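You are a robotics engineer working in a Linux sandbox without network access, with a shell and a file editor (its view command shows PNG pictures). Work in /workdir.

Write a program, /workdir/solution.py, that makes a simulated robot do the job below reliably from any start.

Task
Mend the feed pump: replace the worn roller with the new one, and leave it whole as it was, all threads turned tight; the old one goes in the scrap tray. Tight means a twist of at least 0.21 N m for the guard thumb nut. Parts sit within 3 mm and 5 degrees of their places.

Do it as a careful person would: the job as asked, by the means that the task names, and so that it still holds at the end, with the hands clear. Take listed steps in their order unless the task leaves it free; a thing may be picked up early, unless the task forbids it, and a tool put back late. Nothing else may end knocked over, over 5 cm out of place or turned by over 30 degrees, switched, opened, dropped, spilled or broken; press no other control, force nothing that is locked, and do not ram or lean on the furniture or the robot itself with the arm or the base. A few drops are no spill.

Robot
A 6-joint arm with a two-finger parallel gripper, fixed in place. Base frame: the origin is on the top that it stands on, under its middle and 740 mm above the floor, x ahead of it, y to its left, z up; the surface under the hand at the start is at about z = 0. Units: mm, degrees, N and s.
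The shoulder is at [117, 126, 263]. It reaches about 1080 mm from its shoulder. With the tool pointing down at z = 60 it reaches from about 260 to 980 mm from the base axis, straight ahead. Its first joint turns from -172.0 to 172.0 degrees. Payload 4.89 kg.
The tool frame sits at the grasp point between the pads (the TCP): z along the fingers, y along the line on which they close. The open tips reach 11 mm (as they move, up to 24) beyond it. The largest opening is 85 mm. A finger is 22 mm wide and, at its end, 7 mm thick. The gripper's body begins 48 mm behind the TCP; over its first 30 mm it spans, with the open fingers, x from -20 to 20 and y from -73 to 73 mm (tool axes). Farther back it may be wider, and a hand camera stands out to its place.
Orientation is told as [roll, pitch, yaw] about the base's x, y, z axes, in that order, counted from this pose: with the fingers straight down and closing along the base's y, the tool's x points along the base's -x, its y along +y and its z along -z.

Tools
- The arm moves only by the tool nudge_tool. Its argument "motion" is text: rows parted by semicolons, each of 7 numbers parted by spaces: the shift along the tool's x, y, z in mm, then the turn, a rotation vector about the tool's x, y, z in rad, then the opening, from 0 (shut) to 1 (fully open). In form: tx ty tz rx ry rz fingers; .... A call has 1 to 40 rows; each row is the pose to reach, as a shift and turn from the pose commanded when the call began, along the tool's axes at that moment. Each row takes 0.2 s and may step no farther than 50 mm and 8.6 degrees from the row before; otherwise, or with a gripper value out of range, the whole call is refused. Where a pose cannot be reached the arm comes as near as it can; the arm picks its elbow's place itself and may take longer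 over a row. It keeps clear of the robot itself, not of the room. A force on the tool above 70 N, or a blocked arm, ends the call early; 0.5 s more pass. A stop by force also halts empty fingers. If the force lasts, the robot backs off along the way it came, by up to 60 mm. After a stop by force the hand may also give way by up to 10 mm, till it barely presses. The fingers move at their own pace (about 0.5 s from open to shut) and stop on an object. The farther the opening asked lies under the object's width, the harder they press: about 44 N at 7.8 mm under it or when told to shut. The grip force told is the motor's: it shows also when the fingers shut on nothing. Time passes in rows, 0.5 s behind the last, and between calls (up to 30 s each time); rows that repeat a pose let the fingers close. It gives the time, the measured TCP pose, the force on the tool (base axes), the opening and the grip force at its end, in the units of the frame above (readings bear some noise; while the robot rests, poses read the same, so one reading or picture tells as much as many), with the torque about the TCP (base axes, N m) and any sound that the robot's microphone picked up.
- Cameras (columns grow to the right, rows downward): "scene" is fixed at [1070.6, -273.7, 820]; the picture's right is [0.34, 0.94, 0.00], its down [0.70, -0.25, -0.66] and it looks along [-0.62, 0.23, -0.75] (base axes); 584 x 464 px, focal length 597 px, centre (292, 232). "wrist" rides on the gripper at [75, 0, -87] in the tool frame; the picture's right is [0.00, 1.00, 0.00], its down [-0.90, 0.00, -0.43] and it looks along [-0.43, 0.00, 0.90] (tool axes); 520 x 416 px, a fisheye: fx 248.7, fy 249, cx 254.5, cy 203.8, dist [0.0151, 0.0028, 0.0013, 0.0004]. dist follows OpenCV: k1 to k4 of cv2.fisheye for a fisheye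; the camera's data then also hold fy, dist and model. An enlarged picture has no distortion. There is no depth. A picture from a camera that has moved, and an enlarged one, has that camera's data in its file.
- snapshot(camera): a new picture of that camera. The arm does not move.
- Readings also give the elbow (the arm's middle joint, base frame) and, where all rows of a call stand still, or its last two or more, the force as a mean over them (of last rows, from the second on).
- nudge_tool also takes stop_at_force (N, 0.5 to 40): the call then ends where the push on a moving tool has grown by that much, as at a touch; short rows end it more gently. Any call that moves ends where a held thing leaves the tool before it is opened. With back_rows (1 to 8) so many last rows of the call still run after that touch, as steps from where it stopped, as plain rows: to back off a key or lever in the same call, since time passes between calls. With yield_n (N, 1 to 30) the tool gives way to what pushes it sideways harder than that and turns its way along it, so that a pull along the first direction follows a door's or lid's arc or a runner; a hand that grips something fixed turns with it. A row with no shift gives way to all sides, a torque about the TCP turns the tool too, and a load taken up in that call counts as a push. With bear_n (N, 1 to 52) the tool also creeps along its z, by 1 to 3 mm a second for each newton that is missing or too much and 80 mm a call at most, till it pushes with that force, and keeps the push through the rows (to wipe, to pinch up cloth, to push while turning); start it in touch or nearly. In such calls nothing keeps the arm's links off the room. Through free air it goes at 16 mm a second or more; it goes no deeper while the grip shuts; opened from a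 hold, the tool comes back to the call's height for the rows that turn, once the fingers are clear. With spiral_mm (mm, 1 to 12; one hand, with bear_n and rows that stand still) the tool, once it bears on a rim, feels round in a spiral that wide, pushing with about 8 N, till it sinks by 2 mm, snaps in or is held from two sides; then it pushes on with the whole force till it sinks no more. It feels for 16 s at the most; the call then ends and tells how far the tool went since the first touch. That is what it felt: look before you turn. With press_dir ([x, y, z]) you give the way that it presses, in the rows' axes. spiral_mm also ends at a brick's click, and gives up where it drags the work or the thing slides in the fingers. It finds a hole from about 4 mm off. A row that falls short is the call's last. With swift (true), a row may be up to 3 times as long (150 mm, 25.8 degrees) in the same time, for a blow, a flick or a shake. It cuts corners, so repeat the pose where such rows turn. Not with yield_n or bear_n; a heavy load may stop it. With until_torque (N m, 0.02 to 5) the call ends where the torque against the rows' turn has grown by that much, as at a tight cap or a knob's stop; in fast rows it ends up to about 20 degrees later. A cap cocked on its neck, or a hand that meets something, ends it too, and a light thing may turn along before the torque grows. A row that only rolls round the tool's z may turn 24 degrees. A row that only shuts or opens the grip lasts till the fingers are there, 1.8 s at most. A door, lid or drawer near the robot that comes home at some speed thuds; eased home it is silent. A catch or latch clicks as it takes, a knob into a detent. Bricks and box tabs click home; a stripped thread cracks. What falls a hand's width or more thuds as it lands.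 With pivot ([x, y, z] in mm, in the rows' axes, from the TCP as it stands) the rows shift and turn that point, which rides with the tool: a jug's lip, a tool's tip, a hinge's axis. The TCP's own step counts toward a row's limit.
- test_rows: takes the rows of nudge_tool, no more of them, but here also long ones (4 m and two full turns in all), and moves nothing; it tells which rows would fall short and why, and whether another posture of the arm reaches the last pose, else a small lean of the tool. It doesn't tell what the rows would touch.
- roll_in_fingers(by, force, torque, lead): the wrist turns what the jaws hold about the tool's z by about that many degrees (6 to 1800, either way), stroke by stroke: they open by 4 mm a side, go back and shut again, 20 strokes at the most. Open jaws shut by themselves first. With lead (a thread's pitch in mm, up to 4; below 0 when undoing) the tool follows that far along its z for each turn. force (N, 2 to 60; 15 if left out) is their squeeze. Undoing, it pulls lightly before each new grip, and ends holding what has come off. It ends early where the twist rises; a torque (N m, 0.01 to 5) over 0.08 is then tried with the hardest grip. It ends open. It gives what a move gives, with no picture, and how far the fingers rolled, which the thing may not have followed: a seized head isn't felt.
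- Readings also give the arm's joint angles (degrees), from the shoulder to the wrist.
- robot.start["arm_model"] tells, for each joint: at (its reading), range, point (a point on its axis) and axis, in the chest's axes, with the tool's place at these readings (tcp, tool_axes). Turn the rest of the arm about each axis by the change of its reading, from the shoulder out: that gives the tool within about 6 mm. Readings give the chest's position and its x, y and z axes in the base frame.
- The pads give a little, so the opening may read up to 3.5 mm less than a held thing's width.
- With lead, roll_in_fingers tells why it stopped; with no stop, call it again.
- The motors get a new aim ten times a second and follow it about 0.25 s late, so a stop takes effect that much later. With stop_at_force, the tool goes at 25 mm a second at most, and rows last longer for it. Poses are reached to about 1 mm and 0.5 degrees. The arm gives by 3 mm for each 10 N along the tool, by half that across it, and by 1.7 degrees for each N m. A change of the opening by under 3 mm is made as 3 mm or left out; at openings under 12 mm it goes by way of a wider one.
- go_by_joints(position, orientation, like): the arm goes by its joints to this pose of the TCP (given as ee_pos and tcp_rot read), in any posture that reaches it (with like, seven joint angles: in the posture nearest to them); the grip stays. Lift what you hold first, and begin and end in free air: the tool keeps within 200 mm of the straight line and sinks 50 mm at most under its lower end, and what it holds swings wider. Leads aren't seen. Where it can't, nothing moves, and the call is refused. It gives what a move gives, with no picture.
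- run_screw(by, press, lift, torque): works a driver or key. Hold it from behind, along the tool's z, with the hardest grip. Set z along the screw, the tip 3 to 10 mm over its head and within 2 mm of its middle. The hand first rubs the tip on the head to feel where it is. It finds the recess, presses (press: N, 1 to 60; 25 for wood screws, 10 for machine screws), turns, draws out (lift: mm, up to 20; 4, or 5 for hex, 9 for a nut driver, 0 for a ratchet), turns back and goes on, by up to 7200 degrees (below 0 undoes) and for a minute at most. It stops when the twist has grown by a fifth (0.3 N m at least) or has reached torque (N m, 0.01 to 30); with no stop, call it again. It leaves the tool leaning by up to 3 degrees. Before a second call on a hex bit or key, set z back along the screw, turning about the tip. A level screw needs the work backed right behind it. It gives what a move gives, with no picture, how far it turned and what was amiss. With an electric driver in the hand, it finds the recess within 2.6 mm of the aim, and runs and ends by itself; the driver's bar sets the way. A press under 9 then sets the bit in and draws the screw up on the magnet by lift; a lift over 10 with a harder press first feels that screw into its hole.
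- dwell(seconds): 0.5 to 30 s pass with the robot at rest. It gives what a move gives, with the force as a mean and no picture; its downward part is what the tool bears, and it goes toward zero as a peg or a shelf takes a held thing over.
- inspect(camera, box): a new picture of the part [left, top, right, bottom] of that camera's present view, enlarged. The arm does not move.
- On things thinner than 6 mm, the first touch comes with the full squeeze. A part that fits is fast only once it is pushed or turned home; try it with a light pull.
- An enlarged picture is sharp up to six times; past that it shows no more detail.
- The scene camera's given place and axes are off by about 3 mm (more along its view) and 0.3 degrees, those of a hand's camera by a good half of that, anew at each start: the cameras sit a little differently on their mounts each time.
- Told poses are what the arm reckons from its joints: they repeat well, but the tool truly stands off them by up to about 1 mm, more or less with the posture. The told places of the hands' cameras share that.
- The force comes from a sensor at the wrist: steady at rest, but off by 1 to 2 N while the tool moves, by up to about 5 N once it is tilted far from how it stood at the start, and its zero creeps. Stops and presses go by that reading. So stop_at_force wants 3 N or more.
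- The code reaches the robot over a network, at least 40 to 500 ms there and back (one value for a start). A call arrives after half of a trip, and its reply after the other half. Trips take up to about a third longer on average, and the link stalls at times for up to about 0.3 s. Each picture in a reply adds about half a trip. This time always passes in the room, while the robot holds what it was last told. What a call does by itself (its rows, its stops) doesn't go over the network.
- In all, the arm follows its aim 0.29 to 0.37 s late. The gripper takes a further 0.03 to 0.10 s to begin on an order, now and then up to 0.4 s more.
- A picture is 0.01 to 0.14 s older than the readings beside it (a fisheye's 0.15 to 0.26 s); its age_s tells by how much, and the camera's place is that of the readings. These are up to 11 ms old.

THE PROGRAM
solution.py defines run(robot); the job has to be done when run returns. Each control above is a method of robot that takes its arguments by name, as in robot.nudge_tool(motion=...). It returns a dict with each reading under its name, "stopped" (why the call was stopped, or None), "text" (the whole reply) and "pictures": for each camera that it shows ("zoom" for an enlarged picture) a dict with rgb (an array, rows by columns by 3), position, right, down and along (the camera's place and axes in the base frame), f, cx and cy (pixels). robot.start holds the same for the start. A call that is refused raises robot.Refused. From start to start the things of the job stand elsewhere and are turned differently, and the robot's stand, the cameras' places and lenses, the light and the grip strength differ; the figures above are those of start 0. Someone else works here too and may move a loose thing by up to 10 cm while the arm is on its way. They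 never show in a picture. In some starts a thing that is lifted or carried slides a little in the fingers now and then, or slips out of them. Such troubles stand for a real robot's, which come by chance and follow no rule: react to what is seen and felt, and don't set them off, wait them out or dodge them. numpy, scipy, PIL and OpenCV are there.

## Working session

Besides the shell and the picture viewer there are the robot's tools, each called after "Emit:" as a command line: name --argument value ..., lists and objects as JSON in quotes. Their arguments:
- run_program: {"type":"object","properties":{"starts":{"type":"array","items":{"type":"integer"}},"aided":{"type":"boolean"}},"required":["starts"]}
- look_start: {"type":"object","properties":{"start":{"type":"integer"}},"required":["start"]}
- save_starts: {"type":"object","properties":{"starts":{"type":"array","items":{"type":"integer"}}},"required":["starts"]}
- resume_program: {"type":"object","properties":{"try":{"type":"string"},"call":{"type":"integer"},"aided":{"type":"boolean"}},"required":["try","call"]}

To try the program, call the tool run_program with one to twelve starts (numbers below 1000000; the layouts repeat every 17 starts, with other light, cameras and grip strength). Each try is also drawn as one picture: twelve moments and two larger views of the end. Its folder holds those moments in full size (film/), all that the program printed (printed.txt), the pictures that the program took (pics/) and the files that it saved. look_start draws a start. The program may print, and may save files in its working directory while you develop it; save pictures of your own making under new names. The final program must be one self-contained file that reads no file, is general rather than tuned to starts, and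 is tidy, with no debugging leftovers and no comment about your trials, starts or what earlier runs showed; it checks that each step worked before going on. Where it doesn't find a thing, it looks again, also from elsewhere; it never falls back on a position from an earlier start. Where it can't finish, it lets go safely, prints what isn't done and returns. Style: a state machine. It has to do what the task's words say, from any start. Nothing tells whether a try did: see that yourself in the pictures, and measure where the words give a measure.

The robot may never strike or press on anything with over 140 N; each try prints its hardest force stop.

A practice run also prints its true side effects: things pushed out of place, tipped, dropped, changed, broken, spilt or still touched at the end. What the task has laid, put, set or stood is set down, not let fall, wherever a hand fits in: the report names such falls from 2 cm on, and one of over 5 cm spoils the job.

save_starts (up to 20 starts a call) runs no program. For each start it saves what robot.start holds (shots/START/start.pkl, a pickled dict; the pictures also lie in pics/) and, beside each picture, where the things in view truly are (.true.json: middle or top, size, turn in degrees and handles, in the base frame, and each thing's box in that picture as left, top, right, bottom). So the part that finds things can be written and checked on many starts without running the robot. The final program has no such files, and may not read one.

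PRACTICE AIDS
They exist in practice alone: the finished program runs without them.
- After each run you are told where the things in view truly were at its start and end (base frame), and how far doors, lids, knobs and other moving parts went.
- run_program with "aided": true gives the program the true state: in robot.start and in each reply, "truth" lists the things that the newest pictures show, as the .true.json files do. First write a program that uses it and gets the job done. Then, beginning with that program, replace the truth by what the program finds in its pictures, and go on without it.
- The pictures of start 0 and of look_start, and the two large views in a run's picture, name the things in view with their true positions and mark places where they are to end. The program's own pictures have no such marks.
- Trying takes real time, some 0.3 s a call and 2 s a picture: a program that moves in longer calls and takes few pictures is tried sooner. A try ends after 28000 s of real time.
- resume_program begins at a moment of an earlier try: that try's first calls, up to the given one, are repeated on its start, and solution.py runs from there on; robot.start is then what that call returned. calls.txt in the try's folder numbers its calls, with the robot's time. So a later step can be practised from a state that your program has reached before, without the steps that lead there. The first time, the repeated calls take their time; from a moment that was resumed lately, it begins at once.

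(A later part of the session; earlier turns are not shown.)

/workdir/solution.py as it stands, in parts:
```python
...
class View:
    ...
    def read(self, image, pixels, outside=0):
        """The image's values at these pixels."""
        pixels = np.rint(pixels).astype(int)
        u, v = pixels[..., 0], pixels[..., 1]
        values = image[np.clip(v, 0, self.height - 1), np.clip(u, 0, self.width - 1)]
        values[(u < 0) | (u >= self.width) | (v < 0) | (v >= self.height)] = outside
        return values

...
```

View /tmp/m.png

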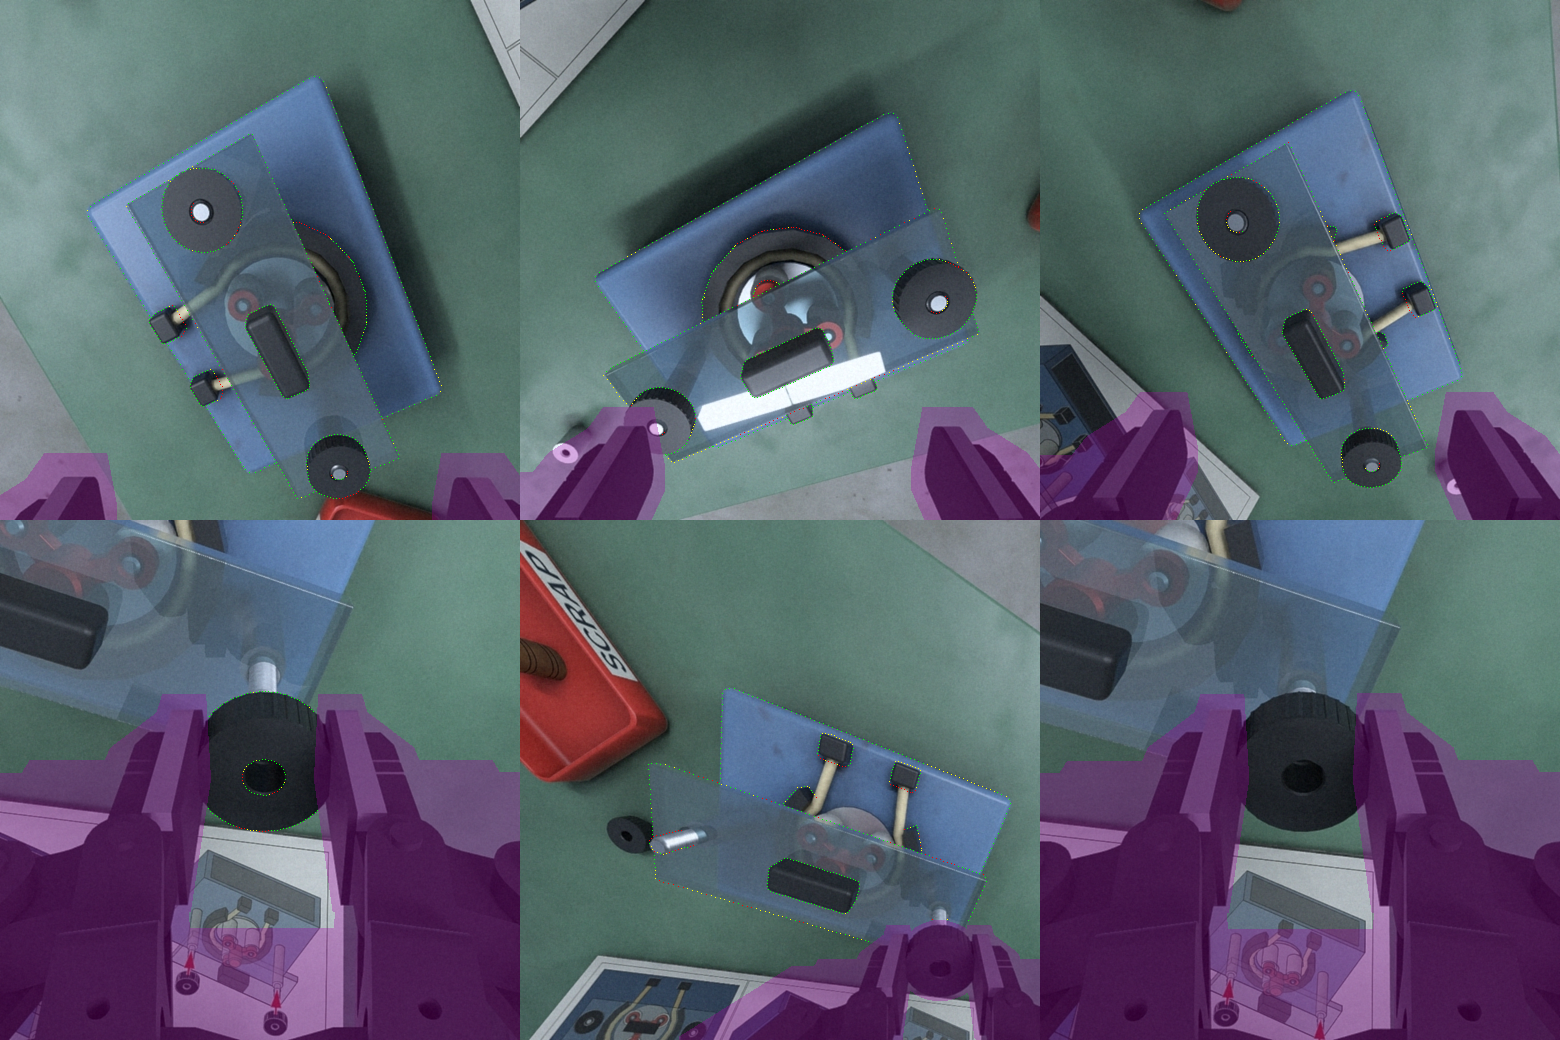

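```bash
cd /workdir; ls keep | tail -8; md5sum solution.py keep/v023.py; cat dev/build.sh
```

```text
src023
v015.py
v018.py
v019.py
v020.py
v021.py
v022.py
v023.py
ac58ddfc5af87e89dbd0472245871164  solution.py
ac58ddfc5af87e89dbd0472245871164  keep/v023.py
#!/bin/bash
cd /workdir; cat src/[a-z]_*.py > dev/lib.py
if [ "$1" = debug ]; then cat dev/lib.py dev/debug.py > solution.py; fi
if [ "$1" = drops ]; then cat dev/lib.py dev/debug.py dev/drops.py > solution.py; fi
if [ "$1" = final ]; then cp dev/lib.py solution.py; fi
```

```bash
cd /workdir; dev/build.sh final; python3 dev/lint.py; awk 'length>120' solution.py; cp solution.py keep/v024.py; rm -rf keep/src024; cp -r src keep/src024; md5sum solution.py; wc -l solution.py; diff keep/v023.py solution.py; python3 -c "import ast;ast.parse(open('solution.py').read())"
```

```text
16af7c422e536d9923844ca0a26c79f2  solution.py
1900 solution.py
583c583
<         for tilt, side in sorted({*product((0, *self.lies), [0]), *product((30, 90), (0, self.period / 2))}):
---
>         for tilt, side in sorted({*product((0, *self.lies), [0]), *product((15, 30, 90), (0, self.period / 2))}):
613c613
<                     clear = apply(tools, rim)[..., 2].min(axis=1) > self.lowest(self.pose) + 1.2
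---
>                     clear = apply(tools, rim)[..., 2].min(axis=1) > max(self.lowest(self.pose), 0) + 1.2
1139,1140c1139,1140
<         far = m[2, 3] < view.eye[2] - 350
<         play = (5, 5, 3 * far, 0, 0, 5 * thing.shows_turns(m))
---
>         far_or_aslant = m[2, 3] < view.eye[2] - 350 or tilt_of(view.tool) < 175
>         play = (5, 5, 3 * far_or_aslant, 0, 0, 5 * thing.shows_turns(m))
1159c1159,1160
<         m = search(views, part.solids, spun(m, range(-6, 7, 3) if part.shows_turns(m) else (0,)), 4)[0]
---
>         turns = np.linspace(-1, 1, 9) * min(32, 500 / part.radius) if part.shows_turns(m) else (0,)
>         m = search(views, part.solids, spun(m, turns), 4)[0]
1161,1162c1162,1163
<         for play, handicap in ((resting, 0), (free, 0.08))[:len(views)]:
<             fit = Fit(views, part.solids, m, play, pose(apply(m, part.middle)), reaches=(8, 6, 4, 3, 2, 2))
---
>         for play, handicap, wide in ((resting, 0, ()), (free, 0.08, (14, 14, 11)))[:len(views)]:
>             fit = Fit(views, part.solids, m, play, pose(apply(m, part.middle)), reaches=(*wide, 8, 6, 4, 3, 2, 2))
```

Emit:
run_program --starts '[3090,3091,3092,3093,3094,3095,3096,3097,3098,3099,3100,3101]'

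```text
start 3090: the program ran to its end; ended at 664 s after 309 calls; force stops 0; side effects: none; picture: runs/045_start3090/film.png
truly, at the start (base frame, mm): feed pump drive middle [552.0, -83.0, 69.0], turned 11.0 degrees; roller middle [548.0, -63.0, 73.0], turned 11.0 degrees; roller middle [536.0, -97.0, 73.0], turned 11.0 degrees; roller middle [320.0, 70.0, 13.0], turned -166.0 degrees; rotor spider middle [551.0, -78.0, 97.0], turned 11.0 degrees; rotor guard middle [552.0, -83.0, 125.0], turned 11.0 degrees; guard thumb nut middle [487.0, -96.0, 128.0], turned 11.0 degrees; guard thumb nut middle [616.0, -71.0, 128.0], turned 11.0 degrees; worn roller middle [571.0, -90.0, 73.0], turned 11.0 degrees; scrap tray inside top [747.0, -180.0, 4.0], turned 3.0 degrees
truly, at the end (base frame, mm): feed pump drive middle [551.0, -83.0, 69.0], turned 11.0 degrees; roller middle [547.0, -62.0, 73.0], turned 11.0 degrees; roller middle [535.0, -97.0, 73.0], turned 11.0 degrees; roller middle [571.0, -90.0, 73.0], turned -134.0 degrees; rotor spider middle [551.0, -78.0, 97.0], turned 10.0 degrees; rotor guard middle [552.0, -82.0, 124.0], turned 11.0 degrees; guard thumb nut middle [486.0, -95.0, 128.0], turned -65.0 degrees; guard thumb nut middle [616.0, -71.0, 128.0], turned -45.0 degrees; worn roller middle [747.0, -180.0, 17.0], turned -5.0 degrees; scrap tray inside top [747.0, -180.0, 4.0], turned 3.0 degrees; scrap tray middle [747.0, -180.0, 15.0], turned 3.0 degrees
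the thumb nut 1 is not where it was
the thumb nut 1 is tight: 0.41 N m
the thumb nut 2 is tight: 0.50 N m
The pump is mended.

start 3091: the program ran to its end; ended at 569 s after 263 calls; force stops 0; side effects: none; picture: runs/045_start3091/film.png
truly, at the start (base frame, mm): feed pump drive middle [437.0, -54.0, 69.0], turned -6.0 degrees; roller middle [439.0, -33.0, 73.0], turned -6.0 degrees; roller middle [418.0, -62.0, 73.0], turned -6.0 degrees; roller middle [470.0, 68.0, 13.0], turned 108.0 degrees; rotor spider middle [438.0, -49.0, 97.0], turned -6.0 degrees; rotor guard middle [437.0, -54.0, 125.0], turned -6.0 degrees; guard thumb nut middle [371.0, -47.0, 128.0], turned -6.0 degrees; guard thumb nut middle [503.0, -60.0, 128.0], turned -6.0 degrees; worn roller middle [454.0, -66.0, 73.0], turned -6.0 degrees; scrap tray inside top [676.0, -106.0, 4.0], turned -37.0 degrees
truly, at the end (base frame, mm): feed pump drive middle [437.0, -54.0, 69.0], turned -6.0 degrees; roller middle [439.0, -33.0, 73.0], turned -6.0 degrees; roller middle [418.0, -62.0, 73.0], turned -6.0 degrees; roller middle [454.0, -66.0, 73.0], turned -4.0 degrees; rotor spider middle [437.0, -48.0, 97.0], turned -6.0 degrees; rotor guard middle [437.0, -54.0, 124.0], turned -6.0 degrees; guard thumb nut middle [371.0, -47.0, 128.0], turned 94.0 degrees; guard thumb nut middle [503.0, -60.0, 128.0], turned -113.0 degrees; worn roller middle [676.0, -107.0, 17.0], turned 7.0 degrees; scrap tray inside top [676.0, -106.0, 4.0], turned -37.0 degrees; scrap tray middle [676.0, -106.0, 15.0], turned -37.0 degrees; feed pump leaflet middle [539.0, 251.0, 133.0], turned -5.0 degrees
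the thumb nut 1 is tight: 0.41 N m
the thumb nut 2 is tight: 0.45 N m
The pump is mended.

start 3092: the program ran to its end; ended at 514 s after 266 calls; force stops 0; side effects: none; picture: runs/045_start3092/film.png
truly, at the start (base frame, mm): feed pump drive middle [544.0, -217.0, 69.0], turned -14.0 degrees; roller middle [549.0, -196.0, 73.0], turned -14.0 degrees; roller middle [524.0, -222.0, 73.0], turned -14.0 degrees; roller middle [336.0, -363.0, 13.0], turned -148.0 degrees; rotor spider middle [545.0, -212.0, 97.0], turned -14.0 degrees; rotor guard middle [544.0, -217.0, 125.0], turned -14.0 degrees; guard thumb nut middle [480.0, -200.0, 128.0], turned -14.0 degrees; guard thumb nut middle [608.0, -233.0, 128.0], turned -14.0 degrees; worn roller middle [559.0, -231.0, 73.0], turned -14.0 degrees; scrap tray inside top [792.0, -256.0, 4.0], turned 4.0 degrees; feed pump leaflet middle [570.0, 114.0, 133.0], turned -4.0 degrees; scrap tray middle [792.0, -256.0, 15.0], turned 4.0 degrees
truly, at the end (base frame, mm): feed pump drive middle [544.0, -216.0, 69.0], turned -14.0 degrees; roller middle [549.0, -196.0, 73.0], turned -14.0 degrees; roller middle [524.0, -222.0, 73.0], turned -14.0 degrees; roller middle [559.0, -231.0, 73.0], turned -111.0 degrees; rotor spider middle [545.0, -211.0, 97.0], turned -14.0 degrees; rotor guard middle [544.0, -217.0, 124.0], turned -14.0 degrees; guard thumb nut middle [480.0, -200.0, 128.0], turned 49.0 degrees; guard thumb nut middle [608.0, -233.0, 128.0], turned -25.0 degrees; worn roller middle [791.0, -256.0, 17.0], turned -17.0 degrees; scrap tray inside top [792.0, -256.0, 4.0], turned 4.0 degrees; scrap tray middle [792.0, -256.0, 15.0], turned 4.0 degrees
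the thumb nut 1 is tight: 0.44 N m
the thumb nut 2 is tight: 0.46 N m
The pump is mended.

start 3093: the program ran to its end; ended at 563 s after 318 calls; force stops 0; side effects: none; picture: runs/045_start3093/film.png
truly, at the start (base frame, mm): feed pump drive middle [442.0, 1.0, 69.0], turned -14.0 degrees; roller middle [447.0, 22.0, 73.0], turned -14.0 degrees; roller middle [422.0, -5.0, 73.0], turned -14.0 degrees; roller middle [267.0, -139.0, 13.0], turned 140.0 degrees; rotor spider middle [443.0, 6.0, 97.0], turned -14.0 degrees; rotor guard middle [442.0, 1.0, 125.0], turned -14.0 degrees; guard thumb nut middle [378.0, 17.0, 128.0], turned -14.0 degrees; guard thumb nut middle [506.0, -14.0, 128.0], turned -14.0 degrees; worn roller middle [457.0, -13.0, 73.0], turned -14.0 degrees; scrap tray inside top [731.0, -31.0, 4.0], turned 21.0 degrees; feed pump leaflet middle [601.0, 258.0, 133.0], turned 11.0 degrees
truly, at the end (base frame, mm): feed pump drive middle [442.0, 1.0, 69.0], turned -14.0 degrees; roller middle [447.0, 22.0, 73.0], turned -14.0 degrees; roller middle [422.0, -4.0, 73.0], turned -14.0 degrees; roller middle [457.0, -13.0, 73.0], turned 145.0 degrees; rotor spider middle [443.0, 6.0, 97.0], turned -14.0 degrees; rotor guard middle [443.0, 1.0, 124.0], turned -14.0 degrees; guard thumb nut middle [378.0, 17.0, 128.0], turned 118.0 degrees; guard thumb nut middle [506.0, -14.0, 128.0], turned -54.0 degrees; worn roller middle [732.0, -33.0, 17.0], turned -16.0 degrees; scrap tray inside top [731.0, -31.0, 4.0], turned 21.0 degrees; scrap tray middle [731.0, -31.0, 15.0], turned 21.0 degrees; feed pump leaflet middle [601.0, 258.0, 133.0], turned 11.0 degrees
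the thumb nut 1 is tight: 0.48 N m
the thumb nut 2 is tight: 0.51 N m
The pump is mended.

start 3094: the program ran to its end; ended at 550 s after 309 calls; force stops 0; side effects: none; picture: runs/045_start3094/film.png
truly, at the start (base frame, mm): feed pump drive middle [472.0, -46.0, 69.0], turned 53.0 degrees; roller middle [455.0, -33.0, 73.0], turned 53.0 degrees; roller middle [469.0, -66.0, 73.0], turned 53.0 degrees; roller middle [219.0, -200.0, 13.0], turned 17.0 degrees; rotor spider middle [467.0, -42.0, 97.0], turned 53.0 degrees; rotor guard middle [472.0, -46.0, 125.0], turned 53.0 degrees; guard thumb nut middle [432.0, -98.0, 128.0], turned 53.0 degrees; guard thumb nut middle [512.0, 7.0, 128.0], turned 53.0 degrees; worn roller middle [491.0, -38.0, 73.0], turned 53.0 degrees; scrap tray inside top [721.0, 2.0, 4.0], turned -151.0 degrees; feed pump leaflet middle [558.0, 235.0, 133.0], turned 13.0 degrees
truly, at the end (base frame, mm): feed pump drive middle [471.0, -45.0, 69.0], turned 52.0 degrees; roller middle [454.0, -32.0, 73.0], turned 52.0 degrees; roller middle [468.0, -66.0, 73.0], turned 52.0 degrees; roller middle [491.0, -37.0, 73.0], turned 69.0 degrees; rotor spider middle [467.0, -42.0, 97.0], turned 52.0 degrees; rotor guard middle [471.0, -45.0, 124.0], turned 52.0 degrees; guard thumb nut middle [431.0, -97.0, 128.0], turned -124.0 degrees; guard thumb nut middle [511.0, 7.0, 128.0], turned -26.0 degrees; worn roller middle [722.0, 2.0, 17.0], turned 58.0 degrees; scrap tray inside top [721.0, 2.0, 4.0], turned -151.0 degrees; scrap tray middle [721.0, 2.0, 15.0], turned -151.0 degrees; feed pump leaflet middle [558.0, 235.0, 133.0], turned 13.0 degrees
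the thumb nut 1 is tight: 0.45 N m
the thumb nut 2 is tight: 0.43 N m
The pump is mended.

start 3095: the program ran to its end; ended at 529 s after 266 calls; force stops 0; side effects: none; picture: runs/045_start3095/film.png
truly, at the start (base frame, mm): feed pump drive middle [499.0, -277.0, 69.0], turned -7.0 degrees; roller middle [501.0, -257.0, 73.0], turned -7.0 degrees; roller middle [480.0, -286.0, 73.0], turned -7.0 degrees; roller middle [387.0, -437.0, 13.0], turned 141.0 degrees; rotor spider middle [500.0, -272.0, 97.0], turned -7.0 degrees; rotor guard middle [499.0, -277.0, 125.0], turned -7.0 degrees; guard thumb nut middle [433.0, -269.0, 128.0], turned -7.0 degrees; guard thumb nut middle [564.0, -286.0, 128.0], turned -7.0 degrees; worn roller middle [516.0, -290.0, 73.0], turned -7.0 degrees; scrap tray inside top [652.0, -436.0, 4.0], turned -21.0 degrees; feed pump leaflet middle [653.0, -34.0, 133.0], turned -43.0 degrees
truly, at the end (base frame, mm): feed pump drive middle [499.0, -277.0, 69.0], turned -7.0 degrees; roller middle [501.0, -256.0, 73.0], turned -7.0 degrees; roller middle [479.0, -285.0, 73.0], turned -7.0 degrees; roller middle [515.0, -289.0, 73.0], turned 165.0 degrees; rotor spider middle [499.0, -272.0, 97.0], turned -7.0 degrees; rotor guard middle [500.0, -277.0, 124.0], turned -7.0 degrees; guard thumb nut middle [433.0, -269.0, 128.0], turned 86.0 degrees; guard thumb nut middle [564.0, -285.0, 128.0], turned -87.0 degrees; worn roller middle [653.0, -436.0, 17.0], turned -7.0 degrees; scrap tray inside top [652.0, -436.0, 4.0], turned -21.0 degrees; scrap tray middle [652.0, -436.0, 15.0], turned -21.0 degrees; feed pump leaflet middle [653.0, -34.0, 133.0], turned -43.0 degrees
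the thumb nut 1 is tight: 0.42 N m
the thumb nut 2 is tight: 0.45 N m
The pump is mended.

start 3096: the program ran to its end; ended at 531 s after 297 calls; force stops 0; side effects: none; picture: runs/045_start3096/film.png
truly, at the start (base frame, mm): feed pump drive middle [570.0, -153.0, 69.0], turned 50.0 degrees; roller middle [554.0, -139.0, 73.0], turned 50.0 degrees; roller middle [567.0, -173.0, 73.0], turned 50.0 degrees; roller middle [326.0, -37.0, 13.0], turned 36.0 degrees; rotor spider middle [566.0, -149.0, 97.0], turned 50.0 degrees; rotor guard middle [570.0, -153.0, 125.0], turned 50.0 degrees; guard thumb nut middle [528.0, -203.0, 128.0], turned 50.0 degrees; guard thumb nut middle [612.0, -102.0, 128.0], turned 50.0 degrees; worn roller middle [590.0, -145.0, 73.0], turned 50.0 degrees; scrap tray inside top [793.0, -205.0, 4.0], turned -7.0 degrees
truly, at the end (base frame, mm): feed pump drive middle [570.0, -152.0, 69.0], turned 50.0 degrees; roller middle [553.0, -139.0, 73.0], turned 50.0 degrees; roller middle [566.0, -173.0, 73.0], turned 50.0 degrees; roller middle [589.0, -145.0, 73.0], turned -54.0 degrees; rotor spider middle [565.0, -149.0, 97.0], turned 50.0 degrees; rotor guard middle [569.0, -153.0, 124.0], turned 50.0 degrees; guard thumb nut middle [528.0, -203.0, 128.0], turned -177.0 degrees; guard thumb nut middle [612.0, -101.0, 128.0], turned -49.0 degrees; worn roller middle [793.0, -204.0, 17.0], turned 52.0 degrees; scrap tray inside top [793.0, -205.0, 4.0], turned -7.0 degrees; scrap tray middle [793.0, -205.0, 15.0], turned -7.0 degrees
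the thumb nut 1 is tight: 0.47 N m
the thumb nut 2 is tight: 0.50 N m
The pump is mended.

start 3097: the program ran to its end; ended at 517 s after 278 calls; force stops 0; side effects: none; picture: runs/045_start3097/film.png
truly, at the start (base frame, mm): feed pump drive middle [410.0, -203.0, 69.0], turned -4.0 degrees; roller middle [411.0, -182.0, 73.0], turned -4.0 degrees; roller middle [391.0, -212.0, 73.0], turned -4.0 degrees; roller middle [548.0, -118.0, 13.0], turned 121.0 degrees; rotor spider middle [410.0, -197.0, 97.0], turned -4.0 degrees; rotor guard middle [410.0, -203.0, 125.0], turned -4.0 degrees; guard thumb nut middle [344.0, -198.0, 128.0], turned -4.0 degrees; guard thumb nut middle [476.0, -207.0, 128.0], turned -4.0 degrees; worn roller middle [427.0, -214.0, 73.0], turned -4.0 degrees; scrap tray inside top [754.0, -127.0, 4.0], turned -18.0 degrees; feed pump leaflet middle [565.0, 177.0, 133.0], turned 21.0 degrees
truly, at the end (base frame, mm): feed pump drive middle [410.0, -202.0, 69.0], turned -4.0 degrees; roller middle [411.0, -181.0, 73.0], turned -4.0 degrees; roller middle [391.0, -212.0, 73.0], turned -4.0 degrees; roller middle [427.0, -214.0, 73.0], turned 77.0 degrees; rotor spider middle [410.0, -197.0, 97.0], turned -3.0 degrees; rotor guard middle [410.0, -203.0, 124.0], turned -4.0 degrees; guard thumb nut middle [344.0, -198.0, 128.0], turned 141.0 degrees; guard thumb nut middle [476.0, -207.0, 128.0], turned -47.0 degrees; worn roller middle [754.0, -128.0, 17.0], turned 22.0 degrees; scrap tray inside top [754.0, -127.0, 4.0], turned -18.0 degrees; scrap tray middle [754.0, -127.0, 15.0], turned -18.0 degrees; feed pump leaflet middle [565.0, 177.0, 133.0], turned 21.0 degrees
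the thumb nut 1 is tight: 0.48 N m
the thumb nut 2 is tight: 0.43 N m
The pump is mended.

start 3098: the program ran to its end; ended at 548 s after 345 calls; force stops 0; side effects: none; picture: runs/045_start3098/film.png
truly, at the start (base frame, mm): feed pump drive middle [472.0, -157.0, 69.0], turned 8.0 degrees; roller middle [469.0, -136.0, 73.0], turned 8.0 degrees; roller middle [456.0, -170.0, 73.0], turned 8.0 degrees; roller middle [273.0, -120.0, 13.0], turned -9.0 degrees; rotor spider middle [471.0, -152.0, 97.0], turned 8.0 degrees; rotor guard middle [472.0, -157.0, 125.0], turned 8.0 degrees; guard thumb nut middle [407.0, -166.0, 128.0], turned 8.0 degrees; guard thumb nut middle [538.0, -149.0, 128.0], turned 8.0 degrees; worn roller middle [492.0, -165.0, 73.0], turned 8.0 degrees; scrap tray inside top [735.0, -202.0, 4.0], turned -32.0 degrees; feed pump leaflet middle [667.0, 117.0, 133.0], turned -14.0 degrees
truly, at the end (base frame, mm): feed pump drive middle [472.0, -157.0, 69.0], turned 8.0 degrees; roller middle [469.0, -136.0, 73.0], turned 8.0 degrees; roller middle [455.0, -169.0, 73.0], turned 8.0 degrees; roller middle [491.0, -165.0, 73.0], turned 2.0 degrees; rotor spider middle [471.0, -152.0, 97.0], turned 8.0 degrees; rotor guard middle [472.0, -157.0, 124.0], turned 8.0 degrees; guard thumb nut middle [407.0, -165.0, 128.0], turned 124.0 degrees; guard thumb nut middle [537.0, -148.0, 128.0], turned -109.0 degrees; worn roller middle [735.0, -203.0, 17.0], turned 12.0 degrees; scrap tray inside top [735.0, -202.0, 4.0], turned -32.0 degrees; scrap tray middle [735.0, -202.0, 15.0], turned -32.0 degrees; feed pump leaflet middle [667.0, 117.0, 133.0], turned -14.0 degrees
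the thumb nut 1 is tight: 0.42 N m
the thumb nut 2 is tight: 0.44 N m
The pump is mended.

start 3099: the program ran to its end; ended at 508 s after 263 calls; force stops 0; side effects: none; picture: runs/045_start3099/film.png
truly, at the start (base frame, mm): feed pump drive middle [520.0, -151.0, 69.0], turned -48.0 degrees; roller middle [535.0, -137.0, 73.0], turned -48.0 degrees; roller middle [500.0, -144.0, 73.0], turned -48.0 degrees; roller middle [324.0, -273.0, 13.0], turned 86.0 degrees; rotor spider middle [524.0, -147.0, 97.0], turned -48.0 degrees; rotor guard middle [520.0, -151.0, 125.0], turned -48.0 degrees; guard thumb nut middle [475.0, -102.0, 128.0], turned -48.0 degrees; guard thumb nut middle [564.0, -200.0, 128.0], turned -48.0 degrees; worn roller middle [524.0, -171.0, 73.0], turned -48.0 degrees; scrap tray inside top [773.0, -50.0, 4.0], turned 19.0 degrees; feed pump leaflet middle [571.0, 193.0, 133.0], turned 4.0 degrees
truly, at the end (base frame, mm): feed pump drive middle [520.0, -151.0, 69.0], turned -48.0 degrees; roller middle [535.0, -137.0, 73.0], turned -47.0 degrees; roller middle [500.0, -145.0, 73.0], turned -47.0 degrees; roller middle [524.0, -171.0, 73.0], turned 115.0 degrees; rotor spider middle [523.0, -147.0, 97.0], turned -48.0 degrees; rotor guard middle [520.0, -151.0, 124.0], turned -48.0 degrees; guard thumb nut middle [475.0, -102.0, 128.0], turned 52.0 degrees; guard thumb nut middle [564.0, -199.0, 128.0], turned -55.0 degrees; worn roller middle [772.0, -50.0, 17.0], turned -30.0 degrees; scrap tray inside top [773.0, -50.0, 4.0], turned 19.0 degrees; scrap tray middle [773.0, -50.0, 15.0], turned 19.0 degrees; feed pump leaflet middle [571.0, 193.0, 133.0], turned 4.0 degrees
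the thumb nut 1 is tight: 0.40 N m
the thumb nut 2 is tight: 0.40 N m
The pump is mended.

start 3100: the program ran to its end; ended at 612 s after 274 calls; force stops 0; side effects: none; picture: runs/045_start3100/film.png
truly, at the start (base frame, mm): feed pump drive middle [508.0, -342.0, 69.0], turned -31.0 degrees; roller middle [519.0, -324.0, 73.0], turned -31.0 degrees; roller middle [487.0, -342.0, 73.0], turned -31.0 degrees; roller middle [347.0, -367.0, 13.0], turned 90.0 degrees; rotor spider middle [511.0, -338.0, 97.0], turned -31.0 degrees; rotor guard middle [508.0, -342.0, 125.0], turned -31.0 degrees; guard thumb nut middle [452.0, -308.0, 128.0], turned -31.0 degrees; guard thumb nut middle [565.0, -377.0, 128.0], turned -31.0 degrees; worn roller middle [519.0, -361.0, 73.0], turned -31.0 degrees; scrap tray inside top [650.0, -536.0, 4.0], turned -75.0 degrees; feed pump leaflet middle [730.0, -177.0, 133.0], turned -60.0 degrees
truly, at the end (base frame, mm): feed pump drive middle [508.0, -342.0, 69.0], turned -31.0 degrees; roller middle [519.0, -324.0, 73.0], turned -31.0 degrees; roller middle [487.0, -342.0, 73.0], turned -31.0 degrees; roller middle [518.0, -361.0, 73.0], turned 29.0 degrees; rotor spider middle [511.0, -338.0, 97.0], turned -32.0 degrees; rotor guard middle [509.0, -343.0, 124.0], turned -31.0 degrees; guard thumb nut middle [452.0, -308.0, 128.0], turned 75.0 degrees; guard thumb nut middle [565.0, -376.0, 128.0], turned 75.0 degrees; worn roller middle [650.0, -536.0, 17.0], turned -32.0 degrees; scrap tray inside top [650.0, -536.0, 4.0], turned -75.0 degrees; scrap tray middle [650.0, -536.0, 15.0], turned -75.0 degrees; feed pump leaflet middle [730.0, -177.0, 133.0], turned -60.0 degrees
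the thumb nut 1 is tight: 0.40 N m
the thumb nut 2 is tight: 0.42 N m
The pump is mended.

start 3101: the program ran to its end; ended at 574 s after 290 calls; force stops 0; side effects: none; picture: runs/045_start3101/film.png
truly, at the start (base frame, mm): feed pump drive middle [588.0, -188.0, 69.0], turned 46.0 degrees; roller middle [573.0, -173.0, 73.0], turned 46.0 degrees; roller middle [583.0, -208.0, 73.0], turned 46.0 degrees; roller middle [314.0, -175.0, 13.0], turned 67.0 degrees; rotor spider middle [584.0, -184.0, 97.0], turned 46.0 degrees; rotor guard middle [588.0, -188.0, 125.0], turned 46.0 degrees; guard thumb nut middle [542.0, -235.0, 128.0], turned 46.0 degrees; guard thumb nut middle [634.0, -141.0, 128.0], turned 46.0 degrees; worn roller middle [608.0, -182.0, 73.0], turned 46.0 degrees; scrap tray inside top [847.0, -154.0, 4.0], turned 0.0 degrees; feed pump leaflet middle [594.0, 106.0, 133.0], turned -10.0 degrees
truly, at the end (base frame, mm): feed pump drive middle [587.0, -188.0, 69.0], turned 46.0 degrees; roller middle [572.0, -173.0, 73.0], turned 46.0 degrees; roller middle [582.0, -208.0, 73.0], turned 46.0 degrees; roller middle [608.0, -182.0, 73.0], turned 98.0 degrees; rotor spider middle [584.0, -184.0, 97.0], turned 45.0 degrees; rotor guard middle [588.0, -188.0, 124.0], turned 45.0 degrees; guard thumb nut middle [541.0, -235.0, 128.0], turned 139.0 degrees; guard thumb nut middle [634.0, -141.0, 128.0], turned -25.0 degrees; worn roller middle [848.0, -154.0, 17.0], turned 59.0 degrees; scrap tray inside top [847.0, -154.0, 4.0], turned 0.0 degrees; scrap tray middle [847.0, -154.0, 15.0], turned 0.0 degrees; feed pump leaflet middle [594.0, 106.0, 133.0], turned -10.0 degrees
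the spider is not where it was
the thumb nut 1 is tight: 0.54 N m
the thumb nut 2 is tight: 0.49 N m
The pump is mended.
```

View /workdir/runs/045_start3090/film.png

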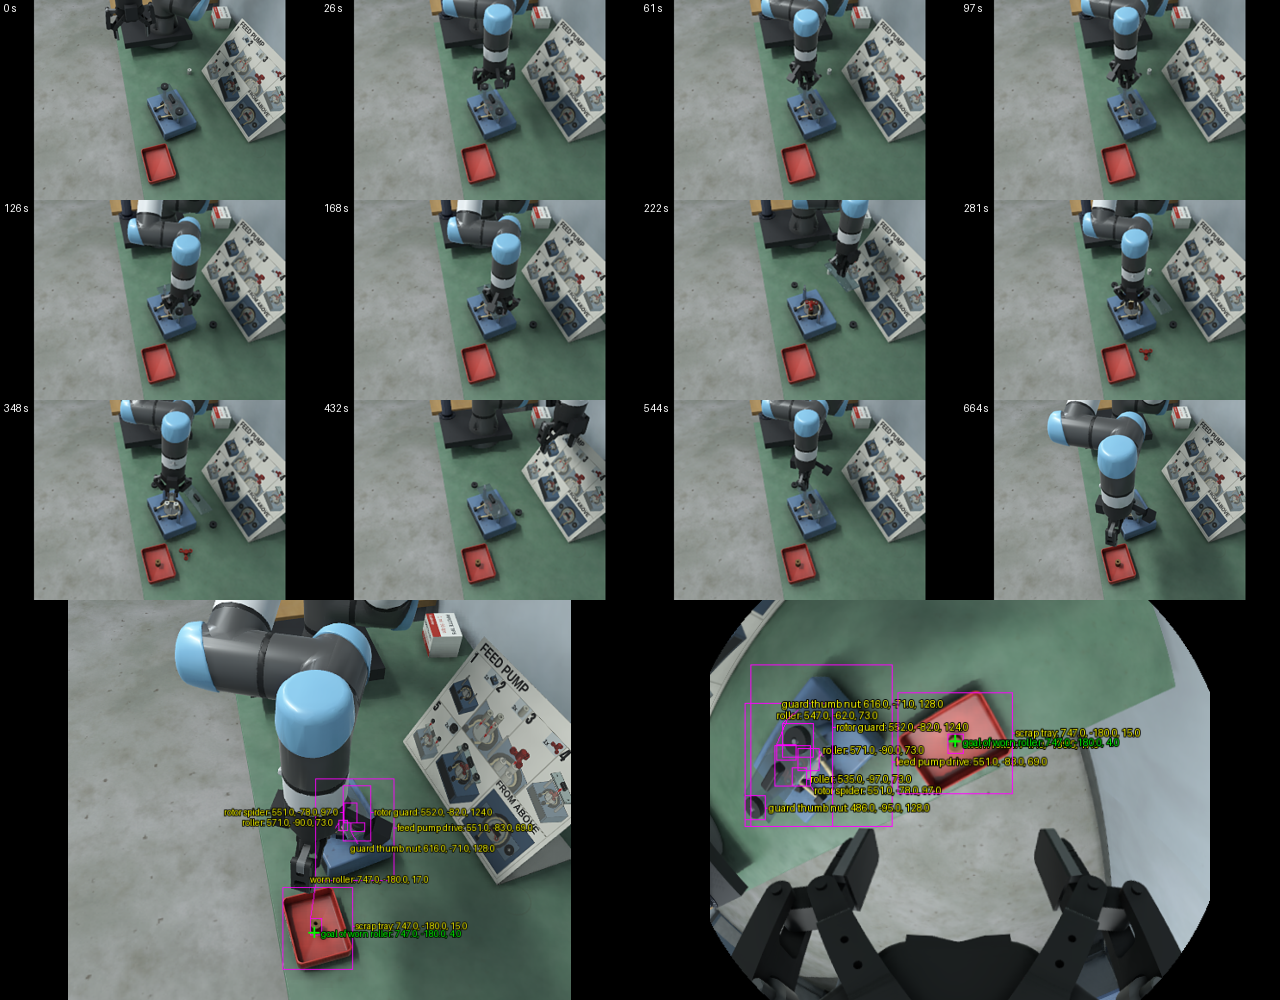

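View /workdir/runs/045_start3101/film.png

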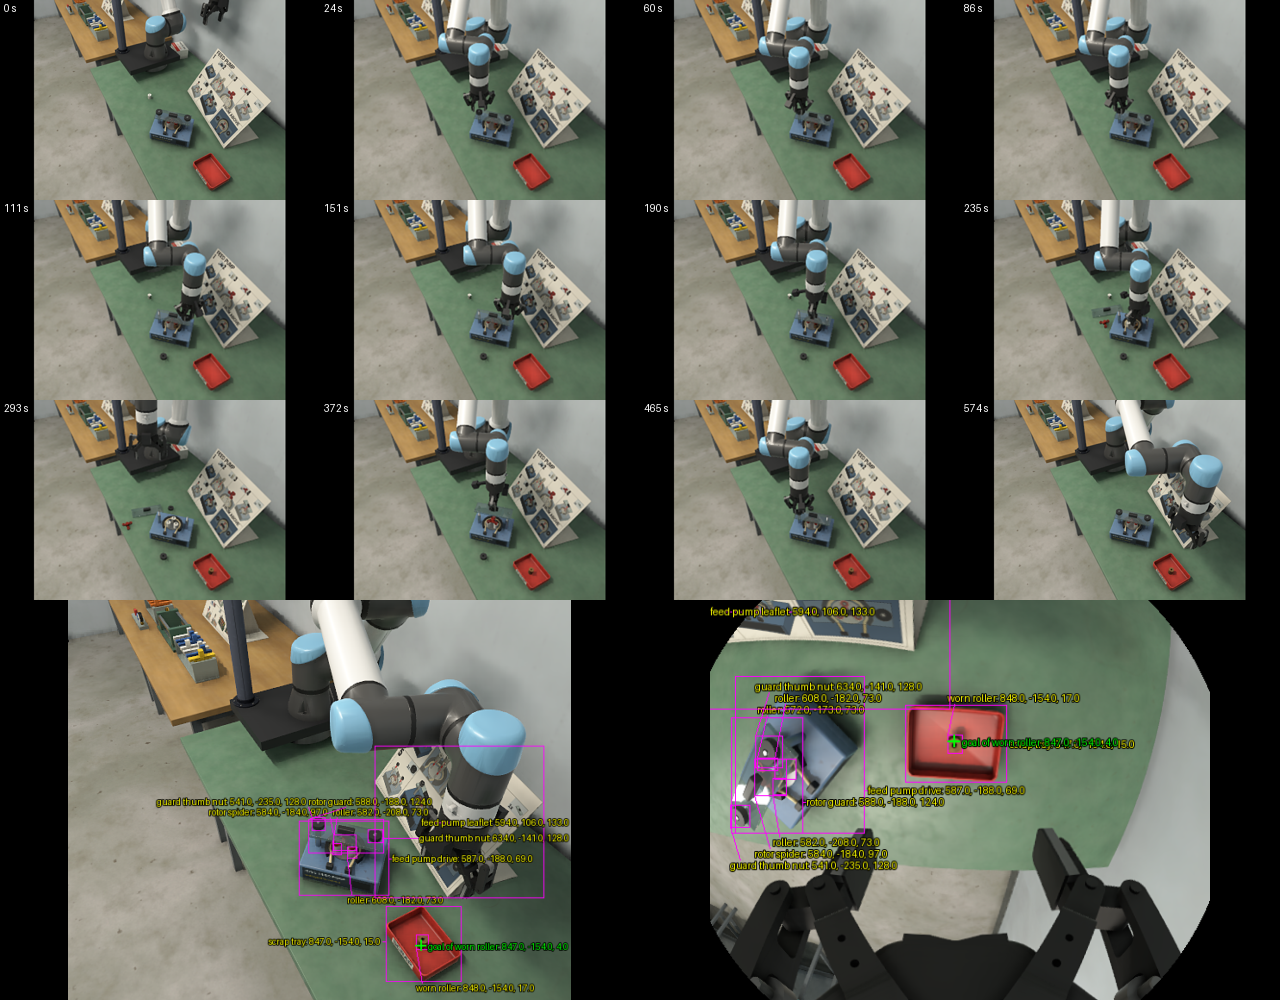

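```bash
cd /workdir; md5sum solution.py keep/v024.py; for s in $(seq 3090 3101); do echo "== $s: $(cat runs/045_start$s/printed.txt | tr '\n' '|')"; done; grep -n "not where it was" -B25 -A12 solution.py | head -120
```

```text
16af7c422e536d9923844ca0a26c79f2  solution.py
16af7c422e536d9923844ca0a26c79f2  keep/v024.py
== 3090: the thumb nut 1 is not where it was|the thumb nut 1 is tight: 0.41 N m|the thumb nut 2 is tight: 0.50 N m|The pump is mended.|
== 3091: the thumb nut 1 is tight: 0.41 N m|the thumb nut 2 is tight: 0.45 N m|The pump is mended.|
== 3092: the thumb nut 1 is tight: 0.44 N m|the thumb nut 2 is tight: 0.46 N m|The pump is mended.|
== 3093: the thumb nut 1 is tight: 0.48 N m|the thumb nut 2 is tight: 0.51 N m|The pump is mended.|
== 3094: the thumb nut 1 is tight: 0.45 N m|the thumb nut 2 is tight: 0.43 N m|The pump is mended.|
== 3095: the thumb nut 1 is tight: 0.42 N m|the thumb nut 2 is tight: 0.45 N m|The pump is mended.|
== 3096: the thumb nut 1 is tight: 0.47 N m|the thumb nut 2 is tight: 0.50 N m|The pump is mended.|
== 3097: the thumb nut 1 is tight: 0.48 N m|the thumb nut 2 is tight: 0.43 N m|The pump is mended.|
== 3098: the thumb nut 1 is tight: 0.42 N m|the thumb nut 2 is tight: 0.44 N m|The pump is mended.|
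== 3099: the thumb nut 1 is tight: 0.40 N m|the thumb nut 2 is tight: 0.40 N m|The pump is mended.|
== 3100: the thumb nut 1 is tight: 0.40 N m|the thumb nut 2 is tight: 0.42 N m|The pump is mended.|
== 3101: the spider is not where it was|the thumb nut 1 is tight: 0.54 N m|the thumb nut 2 is tight: 0.49 N m|The pump is mended.|
1030-        return View(reply["pictures"]["wrist"], self.reading, self.socket, self.mount)
1031-
1032-    def close_up(self, points, margin):
1033-        """An enlarged picture of these points from the hand camera."""
1034-        lens = self.lens
1035-        points = apply(lens.tool @ np.linalg.inv(self.tool), points)
1036-        pixels = lens.project(points)
1037-        low, high = pixels.min(axis=0), pixels.max(axis=0)
1038-        scale = lens.pixels_per_mm(points.mean(axis=0))
1039-        half = np.clip((high - low).max() / 2 + margin * scale, max(45, 50 * scale), 150)
1040-        middle = np.clip((low + high) / 2, half, (lens.width - half, lens.height - half))
1041-        reply = self.robot.inspect(camera="wrist", box=[int(v) for v in (*(middle - half), *(middle + half))])
1042-        return View(reply["pictures"]["zoom"], self.reading, self.socket, self.mount)
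1043-
1044-
1045-# ---------------------------------------------------------------- looking, planning and handling
1046-
1047-CARRY_Z = 192.0  # TCP height at which a held part clears the studs
1048-CLEAR_Z = 260.0  # TCP height at which the hand is well clear of the work
1049-HIGH_Z = 380.0  # TCP height over everything on the bench
1050-PUSH_OPENING = 12.0
1051-GOOD_MATCH = 0.55
1052-
1053-
1054-class Missing(Trouble):
1055:    """A thing is not where it was last seen."""
1056-
1057-    def __init__(self, thing):
1058:        super().__init__("the %s is not where it was" % thing.name)
1059-        self.thing = thing
1060-
1061-
1062-class Worker:
1063-    """What is known of the bench, and the skills that the steps of the job are made of."""
1064-
1065-    def __init__(self, robot):
1066-        self.robot, self.arm, self.bench = robot, Arm(robot), Bench()
1067-        self.pump = Thing("pump", DRIVE, "blue", (9000, 50000), 360)
1068-        self.pump.solids = DRIVE + [s for p in PINS for s in placed(NEW_ROLLER[:1], flat(*p, ROLLER_Z), seen=False)]
1069-        self.tray = Thing("scrap tray", TRAY, "red", (5000, 22000), 180, TRAY_FLOOR)
1070-        self.nuts, self.guard, self.spider, self.worn, self.new = make_parts()
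--
1515-        views, missing = [self.scene], [self.pump, self.tray, self.new]
1516-        for view in self.overviews(next(self.guesses)):
1517-            views.append(view)
1518-            missing = [thing for thing in missing if not self.spot(thing, view)]
1519-            if len(views) > 3:
1520-                self.bench.observe(views, self.known())
1521-                if not missing:
1522-                    return self.calibrate
1523-        print("not found yet:", ", ".join(thing.name for thing in missing))
1524-        return self.survey
1525-
1526-    def calibrate(self):
1527-        """Look at the pump from three sides, which tells how the hand camera really sits."""
1528-        arm, pump, solids = self.arm, self.pump, self.shape_of(self.pump)
1529-        views = self.from_three_sides(pump, pump.pose, 14)
1530-        near = search(views[:1], solids, [pump.pose], 8)[0]
1531-        fit = Fit(views, solids, near, mount=arm.mount, reaches=(10, 8, 6, 4, 3, 2, 2))
1532-        either_way = (fit.pose, fit.pose @ flat(0, 0, 0, 180))
1533-        pump.pose = max(either_way, key=lambda m: Fit(views, solids, m, reaches=(2,)).match)
1534-        if min(agreement([view], solids, pump.pose) for view in views) < GOOD_MATCH:
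1535-            return self.survey
1536-        arm.mount, self.surveyed = fit.mount, True
1537-        return self.choose
1538-
1539-    def find_again(self):
1540:        """Search for a thing that is not where it was: near there first, then all over the bench."""
1541-        thing = self.pump if self.sought in self.parts and self.sought.fitted else self.sought
1542-        loose, last = thing in self.parts, thing.pose[:3, 3]
1543-        for middle, under in ((last, self.pump), (self.pump.pose[:3, 3], self.tray)):
1544-            for k, view in enumerate(self.overviews(middle)):
1545-                if self.spot_fallen(thing, view) if loose else self.spot(thing, view):
1546-                    self.bench.observe([view], self.known(), around=thing.pose[:3, 3])
1547-                    return self.choose
1548-                if loose and k == 2 and self.comb(thing, under):
1549-                    seat = self.pump.pose @ thing.seat
1550-                    if thing in self.nuts and apart(thing.pose, seat) < 3 and tilt_of(thing.pose) < 5:
1551-                        thing.fitted, thing.lift = True, thing.pose[2, 3] - NUT_Z
1552-                    return self.choose
```

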